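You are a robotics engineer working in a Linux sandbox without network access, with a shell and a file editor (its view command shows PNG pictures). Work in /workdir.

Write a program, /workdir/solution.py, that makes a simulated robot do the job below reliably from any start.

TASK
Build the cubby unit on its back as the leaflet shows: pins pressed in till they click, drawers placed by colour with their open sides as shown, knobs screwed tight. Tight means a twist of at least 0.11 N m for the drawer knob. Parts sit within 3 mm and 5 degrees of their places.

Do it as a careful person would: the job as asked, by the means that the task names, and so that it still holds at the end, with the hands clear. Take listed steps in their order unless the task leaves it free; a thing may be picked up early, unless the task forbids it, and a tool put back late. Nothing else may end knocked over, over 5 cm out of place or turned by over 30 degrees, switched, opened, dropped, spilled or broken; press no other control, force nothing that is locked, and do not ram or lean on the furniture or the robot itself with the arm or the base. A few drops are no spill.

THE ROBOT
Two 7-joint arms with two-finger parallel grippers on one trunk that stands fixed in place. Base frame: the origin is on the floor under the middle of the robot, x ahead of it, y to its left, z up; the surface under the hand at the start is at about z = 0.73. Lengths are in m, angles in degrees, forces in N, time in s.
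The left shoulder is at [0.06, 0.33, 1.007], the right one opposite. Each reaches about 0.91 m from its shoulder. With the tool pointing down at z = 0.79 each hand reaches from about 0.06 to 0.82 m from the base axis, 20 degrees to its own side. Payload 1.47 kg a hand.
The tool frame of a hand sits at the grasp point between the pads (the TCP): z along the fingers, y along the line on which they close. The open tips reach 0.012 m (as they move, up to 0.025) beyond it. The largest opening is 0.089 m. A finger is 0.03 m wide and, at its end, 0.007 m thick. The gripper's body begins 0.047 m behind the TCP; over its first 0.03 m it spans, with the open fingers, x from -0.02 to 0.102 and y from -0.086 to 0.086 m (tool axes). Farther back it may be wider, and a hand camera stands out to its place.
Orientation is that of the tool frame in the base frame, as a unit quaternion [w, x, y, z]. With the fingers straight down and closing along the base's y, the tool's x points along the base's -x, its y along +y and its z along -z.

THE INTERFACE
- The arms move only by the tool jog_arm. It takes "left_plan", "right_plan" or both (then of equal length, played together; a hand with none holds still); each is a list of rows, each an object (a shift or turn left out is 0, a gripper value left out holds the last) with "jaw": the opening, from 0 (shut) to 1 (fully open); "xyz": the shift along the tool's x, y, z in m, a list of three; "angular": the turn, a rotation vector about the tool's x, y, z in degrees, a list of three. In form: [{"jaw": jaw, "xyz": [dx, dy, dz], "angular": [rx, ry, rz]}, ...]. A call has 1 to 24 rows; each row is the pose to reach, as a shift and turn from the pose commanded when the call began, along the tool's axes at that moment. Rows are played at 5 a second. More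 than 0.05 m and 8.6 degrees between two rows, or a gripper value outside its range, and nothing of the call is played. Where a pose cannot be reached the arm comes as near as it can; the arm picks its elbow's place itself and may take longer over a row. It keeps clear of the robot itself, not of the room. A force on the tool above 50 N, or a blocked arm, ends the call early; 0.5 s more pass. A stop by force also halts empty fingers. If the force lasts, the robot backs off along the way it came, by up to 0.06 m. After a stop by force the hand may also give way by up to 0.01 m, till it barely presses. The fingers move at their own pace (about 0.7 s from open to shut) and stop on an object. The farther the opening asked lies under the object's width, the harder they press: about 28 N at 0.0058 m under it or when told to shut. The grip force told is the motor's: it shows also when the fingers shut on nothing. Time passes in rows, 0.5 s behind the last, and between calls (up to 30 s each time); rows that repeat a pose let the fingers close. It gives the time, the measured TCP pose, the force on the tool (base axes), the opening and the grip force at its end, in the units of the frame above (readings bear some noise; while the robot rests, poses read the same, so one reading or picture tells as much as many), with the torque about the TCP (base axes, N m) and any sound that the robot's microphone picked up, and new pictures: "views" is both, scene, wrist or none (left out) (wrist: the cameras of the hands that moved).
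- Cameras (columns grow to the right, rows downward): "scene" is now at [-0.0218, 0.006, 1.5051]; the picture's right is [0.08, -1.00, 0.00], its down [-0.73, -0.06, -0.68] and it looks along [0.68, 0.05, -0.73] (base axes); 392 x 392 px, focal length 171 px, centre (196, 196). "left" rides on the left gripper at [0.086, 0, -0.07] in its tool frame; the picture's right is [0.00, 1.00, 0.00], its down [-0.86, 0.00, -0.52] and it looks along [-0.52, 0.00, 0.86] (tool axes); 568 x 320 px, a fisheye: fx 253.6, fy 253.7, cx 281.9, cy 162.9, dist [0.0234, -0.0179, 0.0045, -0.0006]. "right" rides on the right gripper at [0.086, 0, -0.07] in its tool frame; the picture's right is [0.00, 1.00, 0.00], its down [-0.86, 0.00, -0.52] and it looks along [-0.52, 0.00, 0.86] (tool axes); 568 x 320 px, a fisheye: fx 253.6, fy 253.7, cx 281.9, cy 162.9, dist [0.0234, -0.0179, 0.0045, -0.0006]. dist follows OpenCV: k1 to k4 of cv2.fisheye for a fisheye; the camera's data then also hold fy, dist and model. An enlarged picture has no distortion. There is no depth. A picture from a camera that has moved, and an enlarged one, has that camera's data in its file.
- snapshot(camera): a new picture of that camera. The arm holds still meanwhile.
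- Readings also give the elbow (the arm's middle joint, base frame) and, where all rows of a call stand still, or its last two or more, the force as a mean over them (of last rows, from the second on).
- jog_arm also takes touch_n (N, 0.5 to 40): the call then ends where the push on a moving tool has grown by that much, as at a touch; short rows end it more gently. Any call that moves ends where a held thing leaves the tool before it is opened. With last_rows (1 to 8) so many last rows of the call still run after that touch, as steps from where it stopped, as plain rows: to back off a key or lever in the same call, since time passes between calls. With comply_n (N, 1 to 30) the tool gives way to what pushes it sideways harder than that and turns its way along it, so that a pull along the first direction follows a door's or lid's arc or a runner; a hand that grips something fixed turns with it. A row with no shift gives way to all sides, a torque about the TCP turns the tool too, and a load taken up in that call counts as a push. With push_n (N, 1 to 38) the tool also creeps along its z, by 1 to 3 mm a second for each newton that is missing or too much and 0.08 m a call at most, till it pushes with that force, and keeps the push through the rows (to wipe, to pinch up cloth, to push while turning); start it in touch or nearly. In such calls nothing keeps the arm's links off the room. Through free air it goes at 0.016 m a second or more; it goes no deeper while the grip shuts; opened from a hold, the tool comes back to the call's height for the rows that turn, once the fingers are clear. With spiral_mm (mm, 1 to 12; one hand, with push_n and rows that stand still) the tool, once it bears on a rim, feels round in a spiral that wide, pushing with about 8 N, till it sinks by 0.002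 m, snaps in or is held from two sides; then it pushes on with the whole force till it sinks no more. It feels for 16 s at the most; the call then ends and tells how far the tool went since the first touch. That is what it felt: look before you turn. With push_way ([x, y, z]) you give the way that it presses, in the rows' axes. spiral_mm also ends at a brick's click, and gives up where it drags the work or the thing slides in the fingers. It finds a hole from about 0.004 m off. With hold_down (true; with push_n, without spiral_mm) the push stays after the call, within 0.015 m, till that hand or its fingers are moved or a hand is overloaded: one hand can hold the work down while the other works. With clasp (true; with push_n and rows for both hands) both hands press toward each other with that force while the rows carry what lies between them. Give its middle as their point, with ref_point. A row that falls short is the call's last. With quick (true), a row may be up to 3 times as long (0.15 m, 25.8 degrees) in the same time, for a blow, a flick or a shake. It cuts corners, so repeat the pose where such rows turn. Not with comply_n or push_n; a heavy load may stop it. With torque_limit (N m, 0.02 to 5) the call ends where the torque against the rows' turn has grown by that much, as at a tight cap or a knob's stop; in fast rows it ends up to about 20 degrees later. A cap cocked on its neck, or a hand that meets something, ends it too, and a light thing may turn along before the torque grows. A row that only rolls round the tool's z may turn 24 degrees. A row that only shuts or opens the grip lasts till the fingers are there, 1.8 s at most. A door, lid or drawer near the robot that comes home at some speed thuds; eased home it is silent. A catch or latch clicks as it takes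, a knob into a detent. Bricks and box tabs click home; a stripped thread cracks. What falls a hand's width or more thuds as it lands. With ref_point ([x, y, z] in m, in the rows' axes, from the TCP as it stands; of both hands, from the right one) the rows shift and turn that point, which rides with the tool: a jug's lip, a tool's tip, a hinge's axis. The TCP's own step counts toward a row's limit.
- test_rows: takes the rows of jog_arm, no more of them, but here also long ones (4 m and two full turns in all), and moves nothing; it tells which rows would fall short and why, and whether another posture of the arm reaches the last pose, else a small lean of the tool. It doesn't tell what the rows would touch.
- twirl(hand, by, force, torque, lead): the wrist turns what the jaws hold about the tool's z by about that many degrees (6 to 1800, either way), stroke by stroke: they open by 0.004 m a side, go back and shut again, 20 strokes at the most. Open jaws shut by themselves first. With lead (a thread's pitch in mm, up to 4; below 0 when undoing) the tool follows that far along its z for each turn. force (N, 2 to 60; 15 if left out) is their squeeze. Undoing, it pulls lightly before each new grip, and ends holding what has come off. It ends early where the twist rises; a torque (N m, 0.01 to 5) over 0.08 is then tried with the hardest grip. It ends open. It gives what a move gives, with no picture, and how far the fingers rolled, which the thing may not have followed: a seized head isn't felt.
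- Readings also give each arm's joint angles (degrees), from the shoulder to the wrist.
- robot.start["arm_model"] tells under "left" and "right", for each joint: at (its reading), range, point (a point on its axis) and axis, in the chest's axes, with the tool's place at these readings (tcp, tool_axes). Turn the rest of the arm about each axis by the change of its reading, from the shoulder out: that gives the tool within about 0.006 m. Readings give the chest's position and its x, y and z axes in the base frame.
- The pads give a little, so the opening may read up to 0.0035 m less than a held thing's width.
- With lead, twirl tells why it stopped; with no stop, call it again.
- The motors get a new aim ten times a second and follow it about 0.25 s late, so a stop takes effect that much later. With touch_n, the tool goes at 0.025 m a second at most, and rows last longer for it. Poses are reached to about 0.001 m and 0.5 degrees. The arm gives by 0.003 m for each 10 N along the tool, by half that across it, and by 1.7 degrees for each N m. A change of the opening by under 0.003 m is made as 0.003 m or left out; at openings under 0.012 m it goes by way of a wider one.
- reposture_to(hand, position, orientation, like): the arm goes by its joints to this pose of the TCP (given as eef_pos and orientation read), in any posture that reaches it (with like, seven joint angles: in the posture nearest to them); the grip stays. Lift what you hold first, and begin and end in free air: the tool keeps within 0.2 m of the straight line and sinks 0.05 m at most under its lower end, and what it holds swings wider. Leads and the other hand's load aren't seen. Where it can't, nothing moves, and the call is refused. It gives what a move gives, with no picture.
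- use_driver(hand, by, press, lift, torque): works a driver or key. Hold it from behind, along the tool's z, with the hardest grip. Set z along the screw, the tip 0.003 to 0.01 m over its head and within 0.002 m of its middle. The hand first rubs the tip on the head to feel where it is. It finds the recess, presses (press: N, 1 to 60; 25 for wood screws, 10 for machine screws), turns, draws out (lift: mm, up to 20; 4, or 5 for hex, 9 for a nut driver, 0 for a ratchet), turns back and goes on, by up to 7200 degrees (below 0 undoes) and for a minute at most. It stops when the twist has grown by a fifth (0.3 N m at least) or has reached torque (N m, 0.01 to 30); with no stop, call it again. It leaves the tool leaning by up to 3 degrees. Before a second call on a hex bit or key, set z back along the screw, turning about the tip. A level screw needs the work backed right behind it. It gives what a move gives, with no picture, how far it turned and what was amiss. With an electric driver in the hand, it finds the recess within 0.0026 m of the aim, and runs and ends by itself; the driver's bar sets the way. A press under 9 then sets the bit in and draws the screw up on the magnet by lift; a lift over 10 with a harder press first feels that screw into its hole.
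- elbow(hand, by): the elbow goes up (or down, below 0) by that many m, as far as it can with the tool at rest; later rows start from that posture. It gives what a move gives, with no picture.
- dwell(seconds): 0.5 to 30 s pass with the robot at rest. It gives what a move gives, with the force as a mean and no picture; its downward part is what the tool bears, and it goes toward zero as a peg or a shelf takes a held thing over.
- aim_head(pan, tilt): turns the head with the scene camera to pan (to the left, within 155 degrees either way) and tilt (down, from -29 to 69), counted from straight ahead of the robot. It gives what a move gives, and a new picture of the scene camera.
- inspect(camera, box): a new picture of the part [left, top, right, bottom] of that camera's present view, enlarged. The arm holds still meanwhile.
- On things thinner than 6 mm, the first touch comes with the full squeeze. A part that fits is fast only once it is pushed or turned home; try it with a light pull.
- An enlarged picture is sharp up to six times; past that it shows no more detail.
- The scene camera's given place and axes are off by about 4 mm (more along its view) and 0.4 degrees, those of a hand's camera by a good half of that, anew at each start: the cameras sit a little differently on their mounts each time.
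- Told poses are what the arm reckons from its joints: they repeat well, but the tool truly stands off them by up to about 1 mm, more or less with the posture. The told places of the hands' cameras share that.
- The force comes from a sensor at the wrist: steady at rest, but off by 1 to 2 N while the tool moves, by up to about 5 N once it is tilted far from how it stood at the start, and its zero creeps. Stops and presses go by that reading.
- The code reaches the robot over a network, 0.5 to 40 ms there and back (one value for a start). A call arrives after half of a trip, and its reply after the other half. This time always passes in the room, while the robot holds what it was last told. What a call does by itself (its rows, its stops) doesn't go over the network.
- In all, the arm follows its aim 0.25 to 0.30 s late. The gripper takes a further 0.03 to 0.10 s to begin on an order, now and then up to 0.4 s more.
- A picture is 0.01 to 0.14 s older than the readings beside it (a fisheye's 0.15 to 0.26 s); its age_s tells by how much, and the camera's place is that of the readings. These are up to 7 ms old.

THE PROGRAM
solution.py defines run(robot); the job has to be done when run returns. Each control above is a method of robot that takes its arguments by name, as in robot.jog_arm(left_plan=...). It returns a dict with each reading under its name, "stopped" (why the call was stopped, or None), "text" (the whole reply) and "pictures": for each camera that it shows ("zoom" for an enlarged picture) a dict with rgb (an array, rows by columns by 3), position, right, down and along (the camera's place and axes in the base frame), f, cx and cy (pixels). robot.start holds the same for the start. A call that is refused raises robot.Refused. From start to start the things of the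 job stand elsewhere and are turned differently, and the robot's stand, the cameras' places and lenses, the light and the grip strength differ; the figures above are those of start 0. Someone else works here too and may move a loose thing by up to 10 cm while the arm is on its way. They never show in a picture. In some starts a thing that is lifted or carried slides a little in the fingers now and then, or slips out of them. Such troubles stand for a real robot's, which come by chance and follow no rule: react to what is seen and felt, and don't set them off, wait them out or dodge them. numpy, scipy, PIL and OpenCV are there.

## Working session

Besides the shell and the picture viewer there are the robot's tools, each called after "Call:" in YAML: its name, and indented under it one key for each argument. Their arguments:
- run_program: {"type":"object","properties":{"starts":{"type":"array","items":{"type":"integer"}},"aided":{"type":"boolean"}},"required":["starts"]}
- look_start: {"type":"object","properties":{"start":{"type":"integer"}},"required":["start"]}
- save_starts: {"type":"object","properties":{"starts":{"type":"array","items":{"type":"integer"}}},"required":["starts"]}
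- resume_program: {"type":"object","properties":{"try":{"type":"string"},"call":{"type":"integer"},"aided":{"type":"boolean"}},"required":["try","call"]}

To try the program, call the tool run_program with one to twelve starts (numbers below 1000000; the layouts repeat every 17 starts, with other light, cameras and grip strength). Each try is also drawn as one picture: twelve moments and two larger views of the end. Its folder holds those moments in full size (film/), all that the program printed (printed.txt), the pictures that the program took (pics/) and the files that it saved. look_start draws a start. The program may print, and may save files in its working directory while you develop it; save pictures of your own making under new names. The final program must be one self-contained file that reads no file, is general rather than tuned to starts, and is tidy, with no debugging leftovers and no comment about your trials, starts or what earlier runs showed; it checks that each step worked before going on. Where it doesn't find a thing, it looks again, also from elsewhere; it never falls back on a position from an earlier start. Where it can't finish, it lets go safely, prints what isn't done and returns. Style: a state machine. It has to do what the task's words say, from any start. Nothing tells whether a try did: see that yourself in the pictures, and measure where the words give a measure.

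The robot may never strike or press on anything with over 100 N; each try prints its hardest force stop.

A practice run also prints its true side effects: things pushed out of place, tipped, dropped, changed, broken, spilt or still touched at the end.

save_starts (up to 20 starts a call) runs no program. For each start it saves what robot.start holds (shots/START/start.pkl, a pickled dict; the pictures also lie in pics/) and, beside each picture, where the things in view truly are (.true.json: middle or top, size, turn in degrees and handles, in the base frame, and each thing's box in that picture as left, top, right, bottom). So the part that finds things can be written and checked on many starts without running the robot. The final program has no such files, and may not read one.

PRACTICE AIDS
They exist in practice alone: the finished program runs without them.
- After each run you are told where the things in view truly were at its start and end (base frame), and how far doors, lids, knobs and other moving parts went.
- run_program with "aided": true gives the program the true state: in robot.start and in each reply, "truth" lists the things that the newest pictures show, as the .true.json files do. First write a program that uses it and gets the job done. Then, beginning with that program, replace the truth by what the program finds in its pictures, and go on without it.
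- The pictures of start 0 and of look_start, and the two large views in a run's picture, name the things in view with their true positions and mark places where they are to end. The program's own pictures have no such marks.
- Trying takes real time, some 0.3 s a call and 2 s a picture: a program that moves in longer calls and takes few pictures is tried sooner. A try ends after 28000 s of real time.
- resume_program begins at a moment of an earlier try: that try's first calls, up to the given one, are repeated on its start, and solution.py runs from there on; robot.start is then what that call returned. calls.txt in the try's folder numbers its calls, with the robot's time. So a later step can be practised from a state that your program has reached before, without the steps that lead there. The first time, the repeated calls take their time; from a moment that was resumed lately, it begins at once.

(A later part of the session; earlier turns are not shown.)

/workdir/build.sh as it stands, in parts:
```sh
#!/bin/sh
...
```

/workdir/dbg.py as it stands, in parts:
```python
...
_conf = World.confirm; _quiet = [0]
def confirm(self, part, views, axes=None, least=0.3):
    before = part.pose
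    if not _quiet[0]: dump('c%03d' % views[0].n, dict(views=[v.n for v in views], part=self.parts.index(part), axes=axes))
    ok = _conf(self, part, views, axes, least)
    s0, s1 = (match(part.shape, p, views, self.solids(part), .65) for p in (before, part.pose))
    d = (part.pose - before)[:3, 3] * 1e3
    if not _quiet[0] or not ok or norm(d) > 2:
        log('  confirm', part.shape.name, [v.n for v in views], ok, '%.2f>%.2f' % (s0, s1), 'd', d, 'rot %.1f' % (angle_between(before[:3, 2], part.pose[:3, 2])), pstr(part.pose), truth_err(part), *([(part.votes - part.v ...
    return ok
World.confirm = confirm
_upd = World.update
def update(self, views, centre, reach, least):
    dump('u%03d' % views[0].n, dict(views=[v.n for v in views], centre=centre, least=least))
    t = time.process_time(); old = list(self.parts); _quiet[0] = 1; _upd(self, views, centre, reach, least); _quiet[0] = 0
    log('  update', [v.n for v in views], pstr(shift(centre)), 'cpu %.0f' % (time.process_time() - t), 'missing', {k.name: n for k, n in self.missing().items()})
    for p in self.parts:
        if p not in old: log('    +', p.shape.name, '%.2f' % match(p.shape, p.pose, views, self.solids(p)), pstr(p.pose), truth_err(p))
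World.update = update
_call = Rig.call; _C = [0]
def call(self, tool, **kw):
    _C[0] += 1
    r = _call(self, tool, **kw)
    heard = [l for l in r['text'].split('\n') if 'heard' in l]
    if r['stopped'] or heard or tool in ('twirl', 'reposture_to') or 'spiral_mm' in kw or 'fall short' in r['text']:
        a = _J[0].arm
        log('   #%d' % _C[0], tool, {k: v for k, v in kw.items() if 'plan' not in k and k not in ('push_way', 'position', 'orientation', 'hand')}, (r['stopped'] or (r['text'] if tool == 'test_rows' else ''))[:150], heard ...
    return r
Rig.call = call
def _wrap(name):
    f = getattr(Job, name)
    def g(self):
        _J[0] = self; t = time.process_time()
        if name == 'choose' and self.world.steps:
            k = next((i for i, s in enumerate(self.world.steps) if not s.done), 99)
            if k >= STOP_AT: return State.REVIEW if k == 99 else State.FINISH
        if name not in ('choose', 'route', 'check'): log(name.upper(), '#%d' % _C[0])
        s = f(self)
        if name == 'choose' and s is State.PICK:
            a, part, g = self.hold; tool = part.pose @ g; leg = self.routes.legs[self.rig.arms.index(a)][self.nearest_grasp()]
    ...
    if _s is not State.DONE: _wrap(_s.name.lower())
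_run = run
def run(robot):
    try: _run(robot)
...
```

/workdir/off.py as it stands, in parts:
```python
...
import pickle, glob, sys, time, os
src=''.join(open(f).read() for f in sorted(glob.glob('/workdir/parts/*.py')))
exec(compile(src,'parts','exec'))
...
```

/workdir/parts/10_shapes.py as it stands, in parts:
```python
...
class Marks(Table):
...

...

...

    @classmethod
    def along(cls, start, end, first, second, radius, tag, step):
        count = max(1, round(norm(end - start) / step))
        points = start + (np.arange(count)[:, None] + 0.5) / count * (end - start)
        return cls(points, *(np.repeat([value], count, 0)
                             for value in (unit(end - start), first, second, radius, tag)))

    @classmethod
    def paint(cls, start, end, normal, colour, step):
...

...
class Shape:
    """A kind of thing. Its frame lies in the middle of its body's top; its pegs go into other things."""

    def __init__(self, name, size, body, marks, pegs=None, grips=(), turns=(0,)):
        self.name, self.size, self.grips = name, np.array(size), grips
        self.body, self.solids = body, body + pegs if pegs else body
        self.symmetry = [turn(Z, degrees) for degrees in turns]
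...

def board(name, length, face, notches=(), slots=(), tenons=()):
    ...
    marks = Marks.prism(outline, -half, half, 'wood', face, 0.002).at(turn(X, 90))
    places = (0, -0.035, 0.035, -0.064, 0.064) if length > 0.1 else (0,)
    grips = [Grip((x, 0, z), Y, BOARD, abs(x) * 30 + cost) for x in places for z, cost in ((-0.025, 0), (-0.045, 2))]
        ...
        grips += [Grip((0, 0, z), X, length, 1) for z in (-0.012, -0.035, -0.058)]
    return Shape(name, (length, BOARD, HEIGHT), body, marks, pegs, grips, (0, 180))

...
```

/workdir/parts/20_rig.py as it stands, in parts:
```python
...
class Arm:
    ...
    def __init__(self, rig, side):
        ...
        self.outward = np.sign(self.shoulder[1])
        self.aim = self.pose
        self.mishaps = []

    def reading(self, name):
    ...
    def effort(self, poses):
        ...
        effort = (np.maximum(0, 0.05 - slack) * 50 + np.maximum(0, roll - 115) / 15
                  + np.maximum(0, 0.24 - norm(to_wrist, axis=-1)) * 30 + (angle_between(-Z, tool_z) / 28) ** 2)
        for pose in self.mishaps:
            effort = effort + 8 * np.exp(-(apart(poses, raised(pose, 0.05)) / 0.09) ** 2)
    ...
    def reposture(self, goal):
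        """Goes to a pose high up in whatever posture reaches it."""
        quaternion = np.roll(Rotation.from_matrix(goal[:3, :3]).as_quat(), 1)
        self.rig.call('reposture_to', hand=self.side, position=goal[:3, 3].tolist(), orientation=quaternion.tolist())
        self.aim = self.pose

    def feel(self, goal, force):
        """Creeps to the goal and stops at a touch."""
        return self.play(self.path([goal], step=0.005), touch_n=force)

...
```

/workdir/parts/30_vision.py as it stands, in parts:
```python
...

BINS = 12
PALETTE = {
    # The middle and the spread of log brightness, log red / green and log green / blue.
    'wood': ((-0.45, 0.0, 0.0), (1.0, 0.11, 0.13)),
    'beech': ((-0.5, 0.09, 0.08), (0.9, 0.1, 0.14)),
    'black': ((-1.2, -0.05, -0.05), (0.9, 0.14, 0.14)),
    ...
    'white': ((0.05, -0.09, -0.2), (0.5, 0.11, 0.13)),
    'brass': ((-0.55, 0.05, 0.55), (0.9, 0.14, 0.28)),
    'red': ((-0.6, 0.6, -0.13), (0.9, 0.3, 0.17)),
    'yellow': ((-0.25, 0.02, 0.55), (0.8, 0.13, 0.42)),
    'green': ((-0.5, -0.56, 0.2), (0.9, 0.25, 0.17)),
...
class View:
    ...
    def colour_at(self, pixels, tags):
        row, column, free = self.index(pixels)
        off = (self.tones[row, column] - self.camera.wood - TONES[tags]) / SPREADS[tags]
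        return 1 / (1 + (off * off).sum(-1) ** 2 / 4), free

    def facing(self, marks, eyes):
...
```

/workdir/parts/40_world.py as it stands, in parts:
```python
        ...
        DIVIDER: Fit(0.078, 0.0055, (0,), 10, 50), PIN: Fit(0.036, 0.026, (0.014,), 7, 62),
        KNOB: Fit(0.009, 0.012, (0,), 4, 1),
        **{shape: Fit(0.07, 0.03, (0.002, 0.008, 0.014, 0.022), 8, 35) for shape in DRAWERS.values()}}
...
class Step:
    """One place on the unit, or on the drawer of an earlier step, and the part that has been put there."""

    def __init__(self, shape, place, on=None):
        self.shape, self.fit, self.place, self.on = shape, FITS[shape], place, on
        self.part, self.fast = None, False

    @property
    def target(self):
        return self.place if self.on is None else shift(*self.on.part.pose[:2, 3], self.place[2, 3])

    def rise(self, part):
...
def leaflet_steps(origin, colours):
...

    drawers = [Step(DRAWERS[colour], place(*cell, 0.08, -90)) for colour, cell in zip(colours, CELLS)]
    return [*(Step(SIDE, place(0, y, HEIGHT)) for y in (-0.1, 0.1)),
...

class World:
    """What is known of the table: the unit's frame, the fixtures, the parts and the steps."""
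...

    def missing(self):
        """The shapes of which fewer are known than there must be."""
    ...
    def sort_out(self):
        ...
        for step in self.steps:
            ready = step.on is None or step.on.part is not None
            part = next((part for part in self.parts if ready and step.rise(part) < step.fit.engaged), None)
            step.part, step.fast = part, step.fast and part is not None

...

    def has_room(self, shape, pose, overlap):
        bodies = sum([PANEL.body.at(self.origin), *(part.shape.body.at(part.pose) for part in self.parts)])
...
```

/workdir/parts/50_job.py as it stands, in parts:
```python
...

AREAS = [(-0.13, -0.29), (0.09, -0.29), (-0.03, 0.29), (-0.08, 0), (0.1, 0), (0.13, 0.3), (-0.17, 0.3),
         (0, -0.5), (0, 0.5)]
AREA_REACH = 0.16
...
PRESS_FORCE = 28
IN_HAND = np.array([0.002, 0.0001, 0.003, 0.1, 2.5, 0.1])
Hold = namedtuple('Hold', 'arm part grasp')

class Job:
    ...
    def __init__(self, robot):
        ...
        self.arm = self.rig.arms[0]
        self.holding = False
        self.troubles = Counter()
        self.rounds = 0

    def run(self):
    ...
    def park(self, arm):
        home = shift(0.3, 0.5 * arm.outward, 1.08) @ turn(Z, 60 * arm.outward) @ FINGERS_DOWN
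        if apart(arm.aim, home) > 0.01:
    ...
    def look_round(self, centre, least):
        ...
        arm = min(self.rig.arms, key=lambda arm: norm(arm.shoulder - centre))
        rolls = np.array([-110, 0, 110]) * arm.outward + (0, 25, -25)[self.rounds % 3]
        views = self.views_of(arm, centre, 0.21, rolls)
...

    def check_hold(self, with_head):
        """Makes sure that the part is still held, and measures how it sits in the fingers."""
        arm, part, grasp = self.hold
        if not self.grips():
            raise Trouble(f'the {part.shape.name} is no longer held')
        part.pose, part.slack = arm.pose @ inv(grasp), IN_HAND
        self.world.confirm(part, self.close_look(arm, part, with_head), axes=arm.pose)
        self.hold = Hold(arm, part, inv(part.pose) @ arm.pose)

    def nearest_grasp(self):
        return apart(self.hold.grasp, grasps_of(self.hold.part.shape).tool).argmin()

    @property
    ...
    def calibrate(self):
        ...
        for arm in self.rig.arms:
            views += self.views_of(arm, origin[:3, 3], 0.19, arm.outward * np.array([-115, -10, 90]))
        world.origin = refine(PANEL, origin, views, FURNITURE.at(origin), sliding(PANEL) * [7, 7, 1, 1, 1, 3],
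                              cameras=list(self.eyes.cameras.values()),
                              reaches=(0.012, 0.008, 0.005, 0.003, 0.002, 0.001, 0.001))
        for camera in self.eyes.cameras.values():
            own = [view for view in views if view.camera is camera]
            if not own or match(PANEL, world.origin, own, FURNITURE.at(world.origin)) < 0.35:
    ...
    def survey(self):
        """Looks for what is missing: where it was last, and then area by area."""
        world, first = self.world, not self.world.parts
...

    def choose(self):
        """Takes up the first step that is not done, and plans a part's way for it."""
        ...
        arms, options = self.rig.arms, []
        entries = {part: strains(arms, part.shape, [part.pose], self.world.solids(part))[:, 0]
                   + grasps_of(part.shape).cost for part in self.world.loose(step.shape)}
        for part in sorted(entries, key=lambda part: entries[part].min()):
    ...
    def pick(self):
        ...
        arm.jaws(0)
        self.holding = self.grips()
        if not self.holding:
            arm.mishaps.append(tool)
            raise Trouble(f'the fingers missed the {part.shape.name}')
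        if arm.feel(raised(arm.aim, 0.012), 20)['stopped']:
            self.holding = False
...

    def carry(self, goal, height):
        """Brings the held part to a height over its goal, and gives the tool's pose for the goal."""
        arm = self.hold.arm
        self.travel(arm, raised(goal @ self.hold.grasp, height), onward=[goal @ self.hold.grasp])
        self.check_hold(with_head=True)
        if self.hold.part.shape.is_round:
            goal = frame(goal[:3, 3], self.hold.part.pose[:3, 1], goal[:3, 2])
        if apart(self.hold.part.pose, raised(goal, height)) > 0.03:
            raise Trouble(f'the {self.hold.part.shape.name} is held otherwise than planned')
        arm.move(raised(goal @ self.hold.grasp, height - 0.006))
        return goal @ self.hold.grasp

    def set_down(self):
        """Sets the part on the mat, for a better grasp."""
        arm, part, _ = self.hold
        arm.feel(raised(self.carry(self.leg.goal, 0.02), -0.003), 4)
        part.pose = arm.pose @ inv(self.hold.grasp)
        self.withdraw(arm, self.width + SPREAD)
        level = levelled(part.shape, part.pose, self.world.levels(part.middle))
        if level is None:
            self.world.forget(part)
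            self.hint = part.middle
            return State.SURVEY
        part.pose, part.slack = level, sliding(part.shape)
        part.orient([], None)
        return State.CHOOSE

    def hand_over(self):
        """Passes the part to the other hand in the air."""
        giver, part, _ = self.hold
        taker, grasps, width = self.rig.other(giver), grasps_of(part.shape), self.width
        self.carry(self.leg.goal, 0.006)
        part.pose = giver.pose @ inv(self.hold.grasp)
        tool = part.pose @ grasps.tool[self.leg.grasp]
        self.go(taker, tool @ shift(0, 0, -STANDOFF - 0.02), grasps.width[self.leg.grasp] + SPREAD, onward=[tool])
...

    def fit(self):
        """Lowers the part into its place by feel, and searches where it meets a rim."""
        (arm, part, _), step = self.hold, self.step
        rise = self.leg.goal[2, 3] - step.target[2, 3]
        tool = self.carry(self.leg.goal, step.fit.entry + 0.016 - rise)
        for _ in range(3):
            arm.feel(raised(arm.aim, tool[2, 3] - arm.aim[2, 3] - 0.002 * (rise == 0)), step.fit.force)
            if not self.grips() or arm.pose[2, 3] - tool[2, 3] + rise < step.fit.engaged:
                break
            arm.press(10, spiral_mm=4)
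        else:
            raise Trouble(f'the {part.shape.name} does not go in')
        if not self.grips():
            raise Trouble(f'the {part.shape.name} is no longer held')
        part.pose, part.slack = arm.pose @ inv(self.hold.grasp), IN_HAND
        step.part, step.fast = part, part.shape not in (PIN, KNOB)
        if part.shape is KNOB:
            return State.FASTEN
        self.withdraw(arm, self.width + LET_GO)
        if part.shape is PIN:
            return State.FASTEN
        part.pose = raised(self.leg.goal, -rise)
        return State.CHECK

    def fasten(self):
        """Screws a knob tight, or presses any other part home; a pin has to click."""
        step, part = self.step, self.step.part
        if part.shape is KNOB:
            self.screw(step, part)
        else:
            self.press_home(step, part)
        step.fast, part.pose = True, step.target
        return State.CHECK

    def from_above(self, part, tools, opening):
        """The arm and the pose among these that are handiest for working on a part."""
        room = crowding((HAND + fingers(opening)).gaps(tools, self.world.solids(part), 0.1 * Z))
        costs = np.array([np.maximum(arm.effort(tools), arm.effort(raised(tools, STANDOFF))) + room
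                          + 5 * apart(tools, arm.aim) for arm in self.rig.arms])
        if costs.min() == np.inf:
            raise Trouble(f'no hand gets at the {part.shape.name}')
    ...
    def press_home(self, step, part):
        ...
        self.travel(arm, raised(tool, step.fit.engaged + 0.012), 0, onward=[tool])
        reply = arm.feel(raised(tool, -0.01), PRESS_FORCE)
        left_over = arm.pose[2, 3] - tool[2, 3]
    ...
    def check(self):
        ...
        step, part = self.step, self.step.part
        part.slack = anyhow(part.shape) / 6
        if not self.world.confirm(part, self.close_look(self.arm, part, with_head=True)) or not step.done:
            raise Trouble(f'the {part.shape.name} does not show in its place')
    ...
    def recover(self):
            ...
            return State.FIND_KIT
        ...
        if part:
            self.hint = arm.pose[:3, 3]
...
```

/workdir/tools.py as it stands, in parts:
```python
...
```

View /workdir/tmp/a.png

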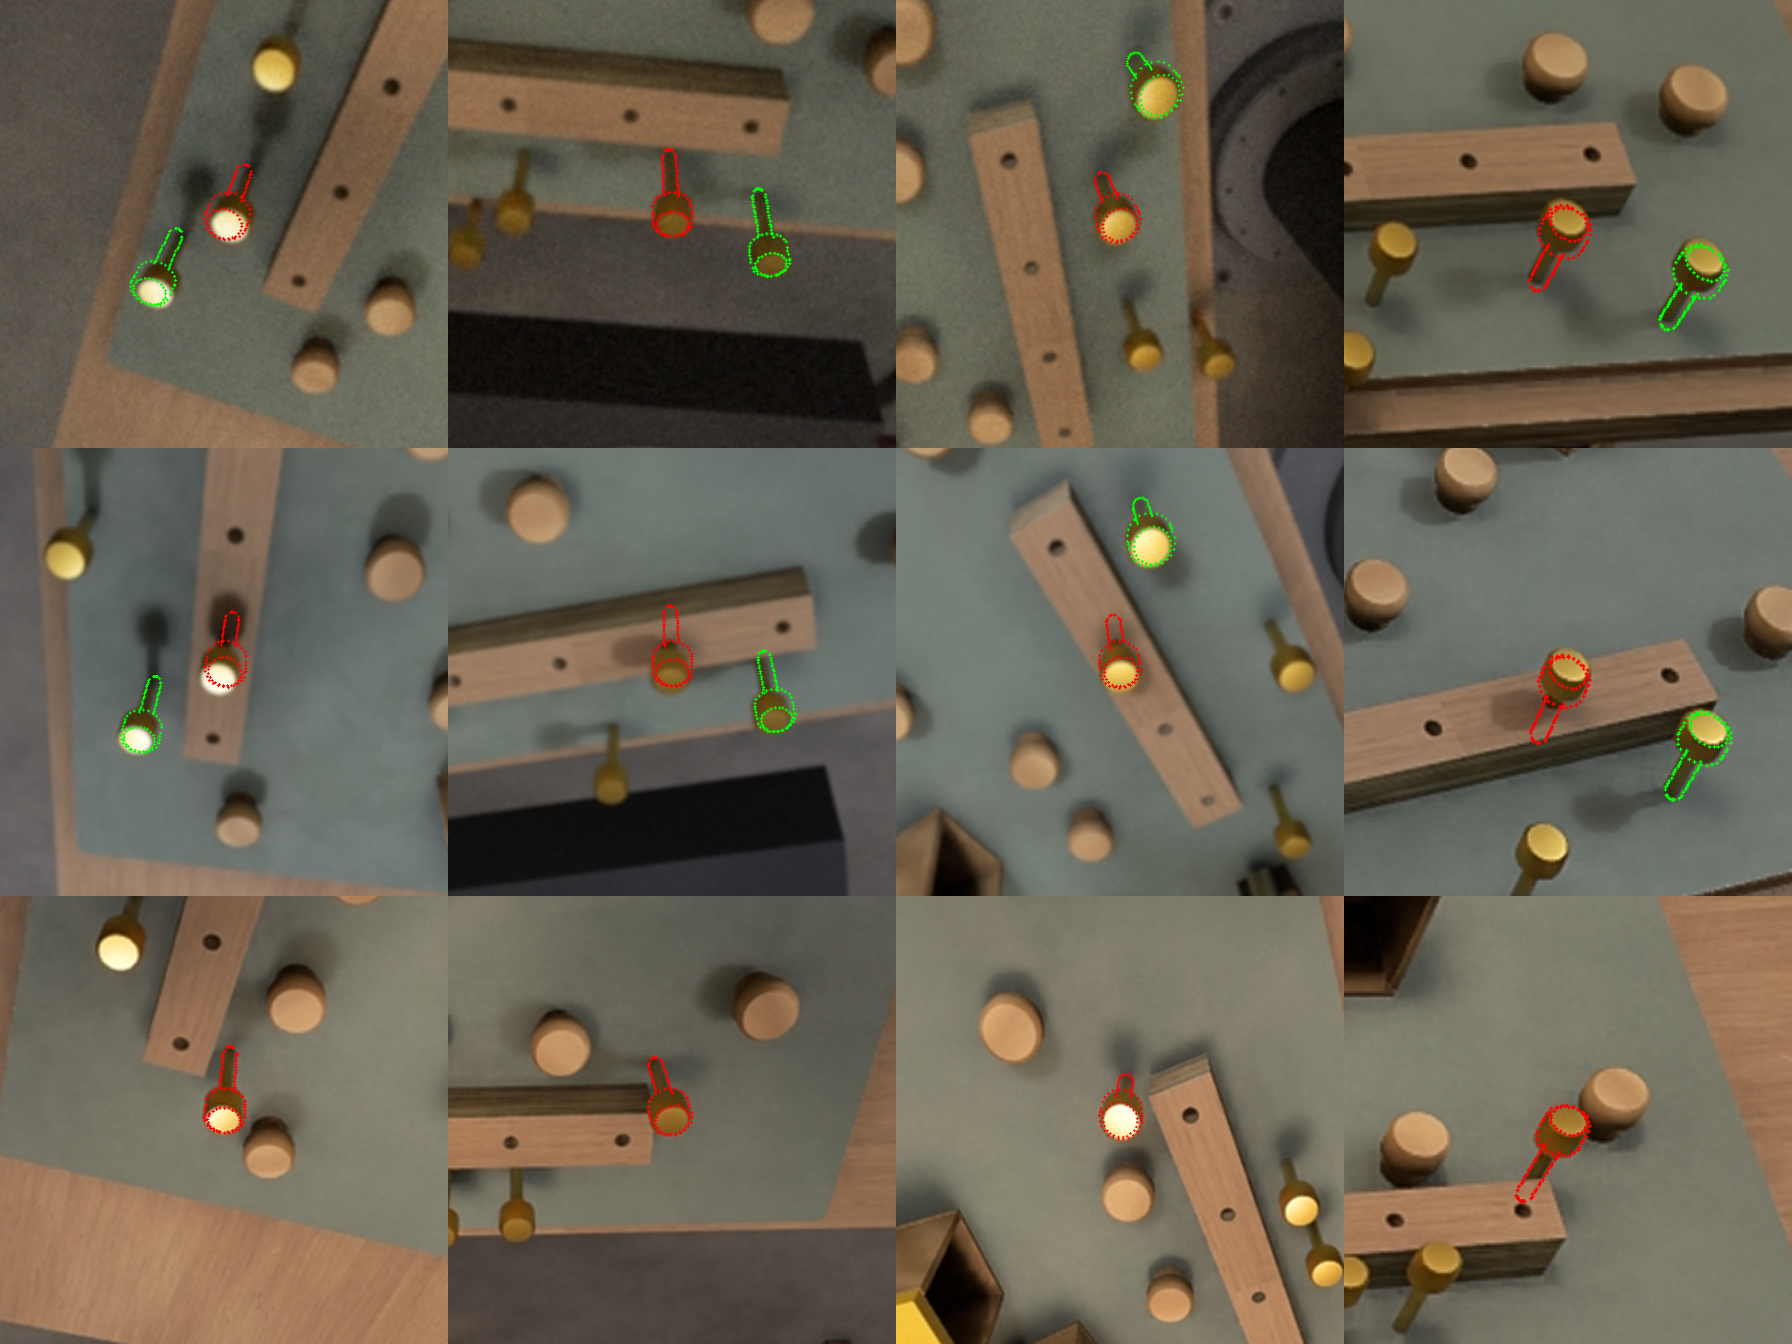

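```bash
cd /workdir && cat > t9.py <<'EOF'
from off import *
data={k:[] for k in range(len(COLOURS))}
for run in sorted(glob.glob('runs/01[34]_start*')):
    files=sorted(glob.glob(run+'/u*.pkl'))[:4]
    wf,_,_=load(sorted(glob.glob(run+'/c*.pkl'))[0])
    for f in files+sorted(glob.glob(run+'/c0[3-7]*.pkl'))[:40]:
        w,views,d=load(f)
        if 'part' in d: parts=[w.parts[d['part']]]; ww=w
        else: parts=[p for p in wf.parts if norm((p.middle-d['centre'])[:2])<.16]; ww=wf
        sol=ww.solids()
        for p in parts:
            m=p.shape.marks[p.shape.marks.tag>=0].at(p.pose)
            for v in views:
                mm=m[v.facing(m,v.eye[None])[0]]
                if not len(mm): continue
                mm=mm[v.shows(mm.point)]
                if not len(mm): continue
                mm=mm[~sol.hide(v.eye,mm.point)]
                r,c,_=v.index(v.project(mm.point))
                for t,tone in zip(mm.tag,v.tones[r,c]): data[t].append([*tone,*v.camera.wood,'part' in d])
pickle.dump(data,open('tmp/col.pkl','wb'))
EOF
python3 t9.py; cat > t10.py <<'EOF'
from off import *
data=pickle.load(open('tmp/col.pkl','rb'))
np.set_printoptions(precision=2)
for k,name in enumerate(COLOURS):
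    D=np.array(data[k])
    if not len(D): continue
    print(name,len(D),PALETTE[name])
    rel=D[:,:3]-D[:,3:6]
    off=(rel-TONES[k])/SPREADS[k]; val=1/(1+(off*off).sum(1)**2/4)
    for lo,hi in ((2.4,3),(3,3.4),(3.4,3.8),(3.8,4.2),(4.2,4.6),(4.6,5),(5,5.3),(5.3,5.6)):
        s=(D[:,0]>=lo)&(D[:,0]<hi)
        if s.sum()>30: print('   L%.1f-%.1f n%5d val %.2f'%(lo,hi,s.sum(),val[s].mean()),'rg',np.percentile(rel[s,1],[10,50,90]),'gb',np.percentile(rel[s,2],[10,50,90]),'abs',np.median(D[s,1:3],0))
EOF
python3 t10.py
```

```text
wood 14781 ((-0.45, 0.0, 0.0), (1.0, 0.11, 0.13))
   L2.4-3.0 n   75 val 0.15 rg [-0.09 -0.03  0.05] gb [-0.25 -0.14 -0.03] abs [0.12 0.13]
   L3.0-3.4 n  210 val 0.34 rg [0.   0.05 0.1 ] gb [-0.03  0.06  0.15] abs [0.2  0.34]
   L3.4-3.8 n  745 val 0.45 rg [-0.01  0.06  0.13] gb [0.   0.1  0.19] abs [0.2  0.38]
   L3.8-4.2 n 2661 val 0.66 rg [-0.01  0.06  0.13] gb [0.01 0.08 0.17] abs [0.2  0.37]
   L4.2-4.6 n 3519 val 0.84 rg [-0.02  0.05  0.09] gb [-0.04  0.06  0.11] abs [0.19 0.34]
   L4.6-5.0 n 2640 val 0.98 rg [-0.03  0.    0.03] gb [-0.06 -0.02  0.03] abs [0.15 0.25]
   L5.0-5.3 n 4374 val 0.98 rg [-0.03 -0.01  0.01] gb [-0.05 -0.02  0.01] abs [0.13 0.25]
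   L5.3-5.6 n  557 val 0.91 rg [-0.06 -0.03 -0.01] gb [-0.07 -0.03 -0.01] abs [0.11 0.23]
beech 7015 ((-0.5, 0.09, 0.08), (0.9, 0.1, 0.14))
   L3.0-3.4 n   70 val 0.41 rg [0.03 0.07 0.12] gb [0.06 0.12 0.19] abs [0.21 0.4 ]
   L3.4-3.8 n  460 val 0.52 rg [-0.01  0.07  0.15] gb [0.03 0.13 0.21] abs [0.22 0.41]
   L3.8-4.2 n 1144 val 0.65 rg [-0.04  0.08  0.17] gb [-0.    0.12  0.22] abs [0.24 0.39]
   L4.2-4.6 n  944 val 0.85 rg [0.   0.08 0.14] gb [-0.01  0.08  0.19] abs [0.23 0.36]
   L4.6-5.0 n 2508 val 0.95 rg [0.06 0.08 0.1 ] gb [-0.02  0.03  0.08] abs [0.23 0.31]
   L5.0-5.3 n 1888 val 0.97 rg [0.05 0.06 0.09] gb [0.03 0.06 0.08] abs [0.21 0.34]
black 2777 ((-1.2, -0.05, -0.05), (0.9, 0.14, 0.14))
   L3.0-3.4 n  909 val 0.85 rg [-0.15 -0.08 -0.01] gb [-0.13 -0.08 -0.04] abs [0.06 0.2 ]
   L3.4-3.8 n 1506 val 0.93 rg [-0.13 -0.04  0.02] gb [-0.11 -0.06 -0.02] abs [0.1  0.21]
   L3.8-4.2 n  287 val 0.97 rg [-0.11 -0.03  0.03] gb [-0.09 -0.05 -0.01] abs [0.12 0.23]
   L4.2-4.6 n   62 val 0.97 rg [-0.05 -0.03  0.02] gb [-0.07 -0.04 -0.  ] abs [0.12 0.23]
brass 5279 ((-0.55, 0.05, 0.55), (0.9, 0.14, 0.28))
   L3.0-3.4 n   97 val 0.27 rg [0.12 0.16 0.18] gb [0.23 0.43 0.55] abs [0.31 0.7 ]
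   L3.4-3.8 n  271 val 0.52 rg [0.02 0.14 0.21] gb [0.3  0.55 0.71] abs [0.3  0.85]
   L3.8-4.2 n 1309 val 0.70 rg [-0.07  0.06  0.17] gb [0.15 0.46 0.7 ] abs [0.22 0.74]
   L4.2-4.6 n 1643 val 0.74 rg [-0.08  0.08  0.13] gb [0.06 0.46 0.6 ] abs [0.23 0.72]
   L4.6-5.0 n 1184 val 0.97 rg [0.04 0.08 0.12] gb [0.43 0.51 0.57] abs [0.23 0.79]
   L5.0-5.3 n  457 val 0.77 rg [-0.05  0.01  0.05] gb [0.17 0.39 0.51] abs [0.15 0.67]
   L5.3-5.6 n  289 val 0.11 rg [-0.16 -0.11 -0.06] gb [-0.17 -0.07  0.14] abs [0.04 0.21]
red 840 ((-0.6, 0.6, -0.13), (0.9, 0.3, 0.17))
   L3.4-3.8 n   38 val 0.60 rg [0.61 0.76 0.87] gb [-0.09 -0.03  0.05] abs [0.92 0.28]
   L3.8-4.2 n   62 val 0.72 rg [0.58 0.77 0.88] gb [-0.12 -0.06  0.06] abs [0.93 0.24]
   L4.2-4.6 n  217 val 0.95 rg [0.59 0.75 0.83] gb [-0.21 -0.14 -0.09] abs [0.9  0.15]
   L4.6-5.0 n  521 val 0.95 rg [0.45 0.63 0.79] gb [-0.23 -0.16 -0.12] abs [0.79 0.1 ]
yellow 1880 ((-0.25, 0.02, 0.55), (0.8, 0.13, 0.42))
   L3.8-4.2 n  132 val 0.53 rg [0.07 0.11 0.15] gb [0.6 0.8 1. ] abs [0.27 1.08]
   L4.2-4.6 n  145 val 0.67 rg [0.05 0.09 0.13] gb [0.63 0.85 1.  ] abs [0.24 1.13]
   L4.6-5.0 n  958 val 0.93 rg [0.01 0.02 0.03] gb [0.56 0.83 0.94] abs [0.18 1.11]
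   L5.0-5.3 n  640 val 0.89 rg [-0.03 -0.    0.02] gb [0.07 0.43 0.84] abs [0.14 0.7 ]
green 2007 ((-0.5, -0.56, 0.2), (0.9, 0.25, 0.17))
   L3.8-4.2 n  204 val 0.83 rg [-0.67 -0.57 -0.36] gb [0.22 0.27 0.32] abs [-0.4   0.56]
   L4.2-4.6 n  322 val 0.93 rg [-0.72 -0.66 -0.45] gb [0.21 0.25 0.29] abs [-0.5   0.52]
   L4.6-5.0 n 1385 val 0.97 rg [-0.68 -0.63 -0.48] gb [0.12 0.24 0.27] abs [-0.47  0.52]
   L5.0-5.3 n   81 val 0.61 rg [-0.39 -0.36 -0.31] gb [0.01 0.06 0.09] abs [-0.2   0.33]
blue 1043 ((-0.45, -0.42, -0.58), (0.9, 0.25, 0.22))
   L3.8-4.2 n   73 val 0.82 rg [-0.54 -0.41 -0.21] gb [-0.68 -0.6  -0.47] abs [-0.26 -0.32]
   L4.2-4.6 n  133 val 0.91 rg [-0.56 -0.52 -0.28] gb [-0.69 -0.67 -0.52] abs [-0.37 -0.41]
   L4.6-5.0 n  793 val 0.99 rg [-0.53 -0.46 -0.36] gb [-0.67 -0.63 -0.59] abs [-0.31 -0.35]
   L5.0-5.3 n   42 val 0.99 rg [-0.44 -0.39 -0.35] gb [-0.62 -0.6  -0.57] abs [-0.23 -0.31]
```

```bash
cd /workdir && grep -A12 'FIT #19' runs/014_start1/log.txt | sed 's/the commanded pose now lies.*th \[/[/' | cut -c1-260; sed -n '198,204p' runs/014_start1/calls.txt | cut -c1-300; python3 t8.py 014_start1 57 56 55 > /dev/null; python3 - <<'EOF'
import cv2
im=cv2.imread('/workdir/tmp/a.png'); cv2.imwrite('/workdir/tmp/a.png',im[:512])
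EOF
```

```text
 248.6 FIT #194
 252.9   confirm locking pin [57, 58] False 0.17>0.17 d [0. 0. 0.] rot 0.0 [ 63.1 100.1 133.6] y-60 t0.1 
 255.5    #200 jog_arm {'touch_n': 7} stopped in row 5 (right hand): the force on the tool changed by as much as was asked; the commanded pose now lies on the row's line, as far along as t [] tcp [ 58.9 100.7 126.4] w15.6
 272.7    #201 jog_arm {'push_n': 10, 'spiral_mm': 4}  [] tcp [ 57.9  96.9 122.9] w15.6
 273.8    #202 jog_arm {'touch_n': 7} stopped in row 3 (right hand): the force on the tool changed by as much as was asked; the commanded pose now lies on the row's line, as far along as t [] tcp [ 58.4  97.4 122.2] w15.6
 291.3    #203 jog_arm {'push_n': 10, 'spiral_mm': 4} stopped in row 4 (right hand): it sank and bears again, or is held from two sides; the commanded pose is now the measured one [] tcp [ 63.9  98.2 107.2] w15.6
 294.5 FASTEN #206
 298.5    #209 jog_arm {'touch_n': 28}  ['heard: snap'] tcp [ 65.1 102.2 106.4] w0.0
 300.4 !! FASTEN: the locking pin did not go home
 300.4 RECOVER #211
 300.4 SURVEY #211
 323.6   update [59, 60, 61, 62] [64.7 99.7 20.1] y0 t0.0 cpu 2 missing {}
 323.6     + locking pin 0.46 [63.7 99.2 81.4] y0 t0.8 
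198 253.0 s inspect
199 253.9 s jog_arm
200 255.5 s jog_arm
201 272.7 s jog_arm
202 273.8 s jog_arm
203 291.3 s jog_arm
204 292.0 s jog_arm
```

View /workdir/tmp/a.png

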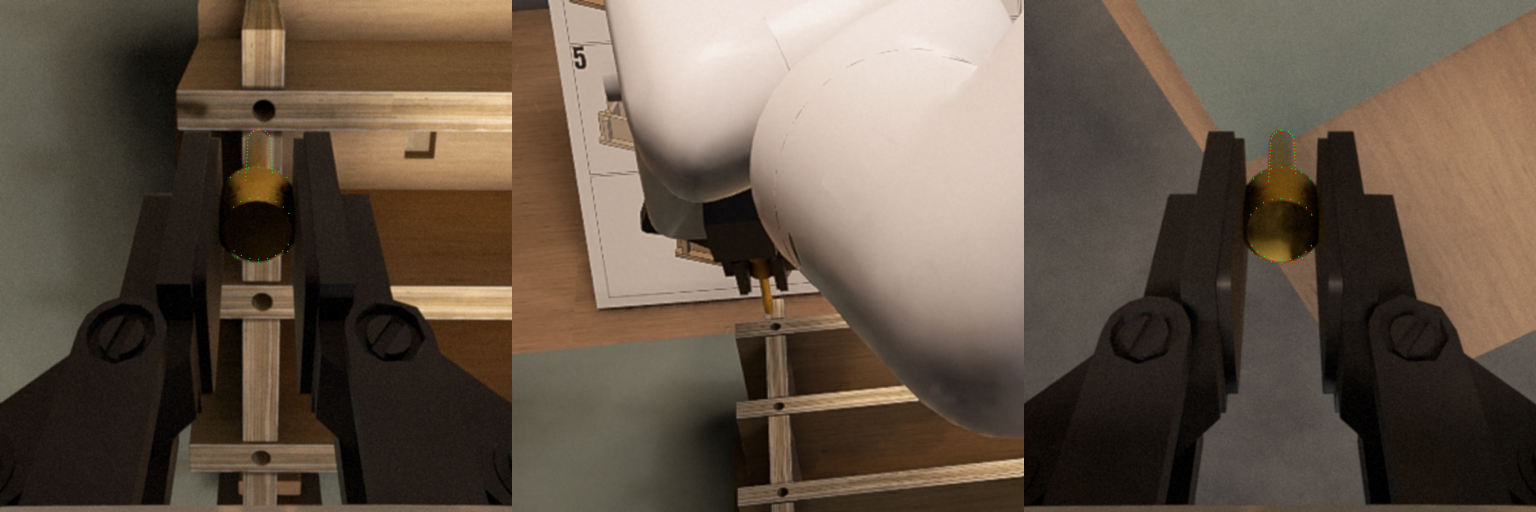

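```bash
cd /workdir && cat > ed.py <<'EOF'
import glob
def sub(a,b,count=1):
    hits=[p for p in sorted(glob.glob('/workdir/parts/*.py'))+['/workdir/dbg.py'] if a in open(p).read()]
    assert len(hits)==1,(hits,a[:80])
    s=open(hits[0]).read(); assert count==0 or s.count(a)==count,(s.count(a),a[:80])
    open(hits[0],'w').write(s.replace(a,b))
def between(a,b,new):
    hits=[p for p in sorted(glob.glob('/workdir/parts/*.py'))+['/workdir/dbg.py'] if a in open(p).read()]
    assert len(hits)==1,(hits,a[:80])
    s=open(hits[0]).read(); i=s.index(a); j=s.index(b,i) if b else len(s)
    open(hits[0],'w').write(s[:i]+new+s[j:])
EOF
python3 - <<'EOF'
from ed import *
# shapes: holes and sockets
sub('''    """A kind of thing. Its frame lies in the middle of its body's top; its pegs go into other things."""

    def __init__(self, name, size, body, marks, pegs=None, grips=(), turns=(0,)):
        self.name, self.size, self.grips = name, np.array(size), grips
''','''    """A kind of thing. Its frame lies in the middle of its body's top.

    Its pegs go into other things, and its seats are the points of its top that take other things.
    """

    def __init__(self, name, size, body, marks, pegs=None, grips=(), turns=(0,), seats=((0, 0, 0),)):
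        self.name, self.size, self.grips, self.seats = name, np.array(size), grips, seats
''')
sub('''    @classmethod
    def lathe(''','''    @classmethod
    def hole(cls, radius):
        """The rim of a hole that goes down from the origin."""
        rim = cls.along(radius * X - 1e-5 * Y, radius * X + 1e-5 * Y, Z, Z, 0.0, cls.EDGE, 1)
        return sum(rim.at(turn(Z, degrees)) for degrees in range(0, 360, 15))

    @classmethod
    def lathe(''')
sub('''    places = (0, -0.035,''','''    seats = [(x, 0, 0) for x in slots]
    marks = sum([marks, *(Marks.hole(0.0033).at(shift(seat)) for seat in seats)])
    places = (0, -0.035,''')
sub("body, marks, pegs, grips, (0, 180))","body, marks, pegs, grips, (0, 180), seats)")
# colours
sub("'wood': ((-0.45, 0.0, 0.0), (1.0, 0.11, 0.13))","'wood': ((-0.6, 0.02, 0.02), (1.4, 0.11, 0.14))")
sub("'beech': ((-0.5, 0.09, 0.08), (0.9, 0.1, 0.14))","'beech': ((-0.6, 0.08, 0.08), (1.3, 0.1, 0.14))")
sub("'brass': ((-0.55, 0.05, 0.55), (0.9, 0.14, 0.28))","'brass': ((-0.7, 0.08, 0.52), (1.6, 0.14, 0.28))")
sub("'yellow': ((-0.25, 0.02, 0.55), (0.8, 0.13, 0.42))","'yellow': ((-0.35, 0.03, 0.62), (1.0, 0.13, 0.45))")
sub('''        off = (self.tones[row, column] - self.camera.wood - TONES[tags]) / SPREADS[tags]
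        return 1 / (1 + (off * off).sum(-1) ** 2 / 4), free
''','''        tones = self.tones[row, column]
        off = (tones - self.camera.wood - TONES[tags]) / SPREADS[tags]
        glint = (tones[..., 0] > GLARE) & (tags == COLOURS.index('brass'))
        return np.maximum(1 / (1 + (off * off).sum(-1) ** 2 / 4), 0.7 * glint), free
''')
sub("BINS = 12\n","BINS = 12\nGLARE = 5.35\n")
# arm
sub('''        self.aim = self.pose
        self.mishaps = []
''','''        self.posture = list(self.reading('joint angles'))
        self.aim = self.pose
        self.mishaps = []
''')
sub('''                  + np.maximum(0, 0.24 - norm(to_wrist, axis=-1)) * 30 + (angle_between(-Z, tool_z) / 28) ** 2)''',
'''                  + np.maximum(0, 0.24 - norm(to_wrist, axis=-1)) * 30 + (angle_between(-Z, tool_z) / 28) ** 2
                  + np.maximum(0, -self.outward * to_wrist[..., 1] - 0.4) * 12)''')
sub('''        """Goes to a pose high up in whatever posture reaches it."""''','''        """Goes to a pose high up, in the posture that is most like the one at the start."""''')
sub('''        self.rig.call('reposture_to', hand=self.side, position=goal[:3, 3].tolist(), orientation=quaternion.tolist())''',
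'''        self.rig.call('reposture_to', hand=self.side, position=goal[:3, 3].tolist(), orientation=quaternion.tolist(),
                      like=[*self.posture[:6], float(self.roll_sense * self.roll_for(goal))])''')
sub('''    def feel(self, goal, force):
        """Creeps to the goal and stops at a touch."""
        return self.play(self.path([goal], step=0.005), touch_n=force)''','''    def feel(self, goal, force, step=0.005):
        """Creeps to the goal and stops at a touch."""
        return self.play(self.path([goal], step=step), touch_n=force)''')
sub("turn(Z, 60 * arm.outward) @ FINGERS_DOWN","turn(Z, 180 + 35 * arm.outward) @ FINGERS_DOWN")
# world
sub("KNOB: Fit(0.009, 0.012, (0,), 4, 1)","KNOB: Fit(0.009, 0.0078, (0,), 4, 1)")
sub('''    """One place on the unit, or on the drawer of an earlier step, and the part that has been put there."""''',
'''    """One place on the unit, or on the part of an earlier step, and the part that has been put there."""''')
sub('''        return self.place if self.on is None else shift(*self.on.part.pose[:2, 3], self.place[2, 3])
''','''        if self.on is None or self.on.part is None:
            return self.place
        seats = apply(self.on.part.pose, self.on.shape.seats)
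        return shift(*seats[norm(seats - self.place[:3, 3], axis=1).argmin(), :2], self.place[2, 3])
''')
between("    drawers = [Step(DRAWERS[colour]","class World",'''    sides = [Step(SIDE, place(0, y, HEIGHT)) for y in (-0.1, 0.1)]
    shelves = {x: Step(SHELF, place(x, 0, HEIGHT, 90)) for x in (0.064, 0, -0.064)}
    pins = [Step(PIN, place(x, y, HEIGHT + 0.012), shelves[x]) for x in (0.064, -0.064) for y in (0.1, -0.1)]
    dividers = [Step(DIVIDER, place(x, y / 3, HEIGHT)) for x, y in ((0.032, -0.1), (0.032, 0.1), (-0.032, -0.1))]
    drawers = [Step(DRAWERS[colour], place(*cell, 0.08, -90)) for colour, cell in zip(colours, CELLS)]
    knobs = [Step(KNOB, place(*cell, 0.102), on) for cell, on in zip(CELLS, drawers)]
    return [*sides, *shelves.values(), *pins, *dividers, *drawers, *knobs]


''')
sub('''            ready = step.on is None or step.on.part is not None
            part = next((part for part in self.parts if ready and step.rise(part) < step.fit.engaged), None)
''','''            part = next((part for part in self.parts if step.rise(part) < step.fit.engaged), None)
''')
between("    def confirm(self, part, views, axes=None, least=0.3):\n        \"\"\"","    def has_room",'''    def confirm(self, part, views, axes=None, least=0.3):
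        """Corrects a part's pose as far as the pictures call for it; false if they do not show it there."""
        shape, solids = part.shape, self.solids(part)
        starts = (part.pose, climb(shape, part.pose[None], views, 0.6 * part.slack, axes)[0])
        poses = np.array([part.pose, *(refine(shape, pose, views, solids, part.slack / 3, axes) for pose in starts)])
        scores = np.array([match(shape, pose, views, solids, trust=0.65) for pose in poses])
        best = (scores - np.minimum(12 * apart(poses, part.pose), 0.12)).argmax()
        if scores[best] < least:
            return False
        part.pose = poses[best]
        part.orient(views, solids)
        return True

    def update(self, views, centre, reach, least):
        """Checks the parts round a point against the pictures, and finds those that are missing."""
        settled = [step.part for step in self.steps if step.done]
        for part in [part for part in self.parts if norm((part.middle - centre)[:2]) < reach]:
            stays = part in settled and match(part.shape, part.pose, views, self.solids(part), trust=0.65) > 0.27
            if not stays and not self.confirm(part, views):
                self.forget(part)
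        low = np.array([*centre[:2] - reach, self.origin[2, 3] + TABLE_LEVEL])
        rough = list(guesses(self.missing(), views, low, low + [2 * reach, 2 * reach, 0.17]))
        for is_round in (False, True):
            for step in self.steps:
                if step.tried and step.part is None and step.shape.is_round == is_round:
                    self.consider(Part(step.shape, step.target, sliding(step.shape) / 3), views, 1.2 * least)
            solids = self.solids()
            found = [Part(shape, *settle(shape, pose, views, solids, self.levels(pose[:3, 3]))) for shape, pose in rough
                     if shape.is_round == is_round and self.has_room(shape, pose, 0.007)
                     and match(shape, pose, views, solids) > 0.6 * least]
            for part in sorted(found, key=lambda part: -match(part.shape, part.pose, views, solids)):
                self.consider(part, views, least)
        self.sort_out()

''')
sub("        self.part, self.fast = None, False\n","        self.part, self.tried, self.fast = None, False, False\n")
sub('''    def missing(self):''','''    def in_the_way(self, part):
        """Whether a loose part lies over the back panel."""
        return part.solids.gap(PANEL.solids.at(raised(self.origin, 0.03)) + PANEL.solids.at(self.origin)) < 0.011

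    def missing(self):''')
sub('''        return part.solids.gap(PANEL.solids.at(raised(self.origin, 0.03)) + PANEL.solids.at(self.origin)) < 0.011''',
'''        return part.solids.gaps(np.eye(4)[None], PANEL.solids.at(self.origin), -0.2 * Z)[0] < 0''')
# job
sub('''AREAS = [(-0.13, -0.29), (0.09, -0.29), (-0.03, 0.29), (-0.08, 0), (0.1, 0), (0.13, 0.3), (-0.17, 0.3),
         (0, -0.5), (0, 0.5)]''','''AREAS = [(-0.13, -0.29), (0.09, -0.29), (-0.03, 0.29), (-0.1, 0), (-0.14, -0.4), (-0.16, -0.2), (0.13, -0.44),
         (0.13, 0), (0.13, 0.3), (-0.17, 0.3), (0, 0.5), (0, -0.58)]''')
sub("IN_HAND = np.array([0.002, 0.0001, 0.003, 0.1, 2.5, 0.1])\n",'''IN_HAND = np.array([0.003, 0.0003, 0.003, 0.2, 4, 0.2])
PECKS = [radius * turn(Z, degrees)[:3, 0] for radius, step in ((0, 360), (0.0013, 60), (0.0026, 40))
         for degrees in range(0, 360, step)]
''')
between("    def check_hold(self, with_head):","    def nearest_grasp",'''    def check_hold(self, with_head):
        """Makes sure that the part is still held, measures how it sits in the fingers and gives the pictures."""
        arm, part, grasp = self.hold
        if not self.grips():
            raise Trouble(f'the {part.shape.name} is no longer held')
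        part.pose, part.slack = arm.pose @ inv(grasp), IN_HAND * (3 if self.jolted else 1)
        views = self.close_look(arm, part, with_head)
        self.world.confirm(part, views, axes=arm.pose, least=0)
        self.hold = Hold(arm, part, inv(part.pose) @ arm.pose)
        return views

''')
sub("        self.holding = False\n        self.troubles = Counter()\n        self.rounds = 0\n","        self.holding = self.jolted = False\n        self.troubles = Counter()\n        self.vain_surveys = 0\n")
sub("(0, 25, -25)[self.rounds % 3]","(0, 25, -25)[self.vain_surveys % 3]")
sub('''            views += self.views_of(arm, origin[:3, 3], 0.19, arm.outward * np.array([-115, -10, 90]))
''','''            views += self.views_of(arm, origin[:3, 3], 0.19, arm.outward * np.array([-115, -10, 90]))
            for roll in arm.outward * np.array([120, 0, -120]):
                self.travel(arm, raised(shift(origin[:3, 3]), 0.06) @ turn(Z, arm.outreach(origin) + roll + 180)
                            @ FINGERS_DOWN)
                views.append(self.eyes.picture(arm, origin[:3, 3], 0.1))
''')
between('''        """Looks for what is missing: where it was last''',"    def choose",'''        """Looks for what is missing: at first for everything, later for the part that is needed."""
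        world, first = self.world, self.step is None
        areas = [apply(world.origin, (x, y, 0.02)) for x, y in AREAS]
        if self.hint is not None:
            areas = [np.array([*self.hint[:2], areas[0][2]]), *sorted(areas, key=lambda area: norm(area - self.hint))]
        self.hint = None
        for centre in areas:
            self.look_round(centre, least=max(0.35 - 0.03 * self.vain_surveys, 0.28))
            if not world.missing() or not first and self.step.shape not in world.missing():
                self.vain_surveys = 0
                break
        else:
            self.vain_surveys += 1
        if first:
            world.add_racks()
        return State.CHOOSE

''')
sub('''        entries = {part: strains(arms, part.shape, [part.pose], self.world.solids(part))[:, 0]
                   + grasps_of(part.shape).cost for part in self.world.loose(step.shape)}''','''        loose = self.world.loose(step.shape)
        entries = {part: strains(arms, part.shape, [part.pose], self.world.solids(part))[:, 0]
                   + grasps_of(part.shape).cost for part in list(filter(self.world.in_the_way, loose)) or loose}''')
sub('''        self.holding = self.grips()
        if not self.holding:''','''        self.holding, self.jolted = self.grips(), False
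        if not self.holding:''')
sub("if arm.feel(raised(arm.aim, 0.012), 20)['stopped']:","if arm.feel(raised(arm.aim, 0.012), 8)['stopped']:")
between("    def carry(self, goal, height):","    def hand_over",'''    def carry(self, goal, height):
        """Brings the held part to a height over its goal, and gives the pictures that were taken there."""
        arm, part, grasp = self.hold
        self.travel(arm, raised(goal @ grasp, height), onward=[goal @ grasp])
        return self.check_hold(with_head=True)

    def line_up(self, goal, height):
        """Sets the held part squarely at a height over its goal, and gives the tool's pose for the goal."""
        arm, part, grasp = self.hold
        if part.shape.is_round:
            goal = frame(goal[:3, 3], part.pose[:3, 1], goal[:3, 2])
        if apart(part.pose, raised(goal, height)) > 0.04:
            raise Trouble(f'the {part.shape.name} is held otherwise than planned')
        arm.move(raised(goal @ grasp, height), settle=1)
        return goal @ grasp

    def set_down(self):
        """Sets the part on the mat, for a better grasp."""
        arm, part, _ = self.hold
        self.carry(self.leg.goal, 0.025)
        arm.feel(raised(self.line_up(self.leg.goal, 0.012), -0.005), 4, step=0.003)
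        part.pose = arm.pose @ inv(self.hold.grasp)
        self.withdraw(arm, self.width + SPREAD)
        level = levelled(part.shape, part.pose, self.world.levels(part.middle))
        if level is None:
            self.world.forget(part)
            self.hint = part.middle
            return State.SURVEY
        part.pose, part.slack = level, sliding(part.shape)
        part.orient([], None)
        return State.CHOOSE

''')
sub("        self.carry(self.leg.goal, 0.006)\n        part.pose = giver.pose @ inv(self.hold.grasp)\n","        self.carry(self.leg.goal, 0)\n")
between("    def fit(self):","    def fasten",'''    def fit(self):
        """Lines the part up with its place as the hand sees it, and lowers it by feel."""
        (arm, part, _), step = self.hold, self.step
        goal = self.leg.goal
        views = self.carry(goal, step.fit.entry + 0.018 + step.target[2, 3] - goal[2, 3])
        if step.on:
            step.on.part.slack = sliding(step.on.shape) / 2
            self.world.confirm(step.on.part, views[:1])
        step.tried, rise = True, goal[2, 3] - step.target[2, 3]
        goal = shift(*step.target[:2, 3] - goal[:2, 3], 0) @ goal
        height = step.fit.entry + (0.004 if part.shape.is_round else 0.008) - rise
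        tool = self.line_up(goal, height)
        if not (self.peck_in(tool, height, rise) if part.shape.is_round else self.wiggle_in(tool, rise)):
            self.jolted = True
            raise Trouble(f'the {part.shape.name} does not go in')
        part.pose, part.slack = arm.pose @ inv(self.hold.grasp), IN_HAND
        step.part, step.fast = part, not part.shape.is_round
        if part.shape is not KNOB:
            self.withdraw(arm, self.width + LET_GO)
        if part.shape.is_round:
            return State.FASTEN
        part.pose = raised(goal, -rise)
        return State.CHECK

    def sinks(self, tool, rise, step):
        """Lowers the held part till it meets something; true if it is surely on its way in."""
        arm, fit = self.hold.arm, self.step.fit
        arm.feel(raised(arm.aim, tool[2, 3] - arm.aim[2, 3] - 0.002 * (rise == 0)), fit.force, step)
        if not self.grips():
            raise Trouble(f'the {self.step.shape.name} is no longer held')
        return arm.pose[2, 3] - tool[2, 3] + rise < fit.engaged

    def wiggle_in(self, tool, rise):
        """Where the part meets a rim, the hand feels round for the way in."""
        for _ in range(2):
            if self.sinks(tool, rise, 0.005):
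                return True
            self.hold.arm.press(10, spiral_mm=4)
        return self.sinks(tool, rise, 0.005)

    def peck_in(self, tool, height, rise):
        """A round part would turn in the fingers if it were dragged, so it is set on anew round the aim."""
        arm = self.hold.arm
        for offset in PECKS:
            if offset.any():
                arm.move(raised(arm.aim, 0.004), shift(offset) @ raised(tool, height))
            if self.sinks(tool, rise, 0.002):
                return True
        return False

''')
sub("reply = arm.feel(raised(tool, -0.01), PRESS_FORCE)","arm.move(raised(tool, step.fit.engaged))\n        reply = arm.feel(raised(tool, -0.016), PRESS_FORCE, step=0.003)")
sub('''        part.slack = anyhow(part.shape) / 6
        if not self.world.confirm(part, self.close_look(self.arm, part, with_head=True)) or not step.done:''','''        part.slack = anyhow(part.shape) / 2
        if not self.world.confirm(part, self.close_look(self.arm, part, with_head=True), least=0.25) or not step.done:''')
sub('''        part = self.step and (self.step.part or self.hold and self.hold.part)
        if part:
            self.hint = arm.pose[:3, 3]
            self.world.forget(part)
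''','''        part = self.step and (self.step.part or self.hold and self.hold.part)
        if part:
            self.hint = arm.pose[:3, 3] if arm.pose[2, 3] < 1 else part.middle
            self.world.forget(part)
''')
# debug
sub('''        s = f(self)
''','''        if sum(self.troubles.values()) >= MAX_TROUBLES and name not in ('finish',): return State.FINISH
        s = f(self)
        if name == 'fit': log('  joints', self.arm.reading('joint angles'), 'elbow', np.array(self.arm.reading('elbow')) * 1e3)
''')
sub("_run = run\n","_run = run; MAX_TROUBLES = 4\n")
sub("(r['stopped'] or (r['text'] if tool == 'test_rows' else ''))[:150], heard,","(r['stopped'] or (r['text'] if tool == 'test_rows' else '')).split('; the commanded')[0].replace('the force on the tool changed by as much as was asked', 'touch')[:170], heard,")
EOF
./build.sh 9
```

```text
(no output)
```

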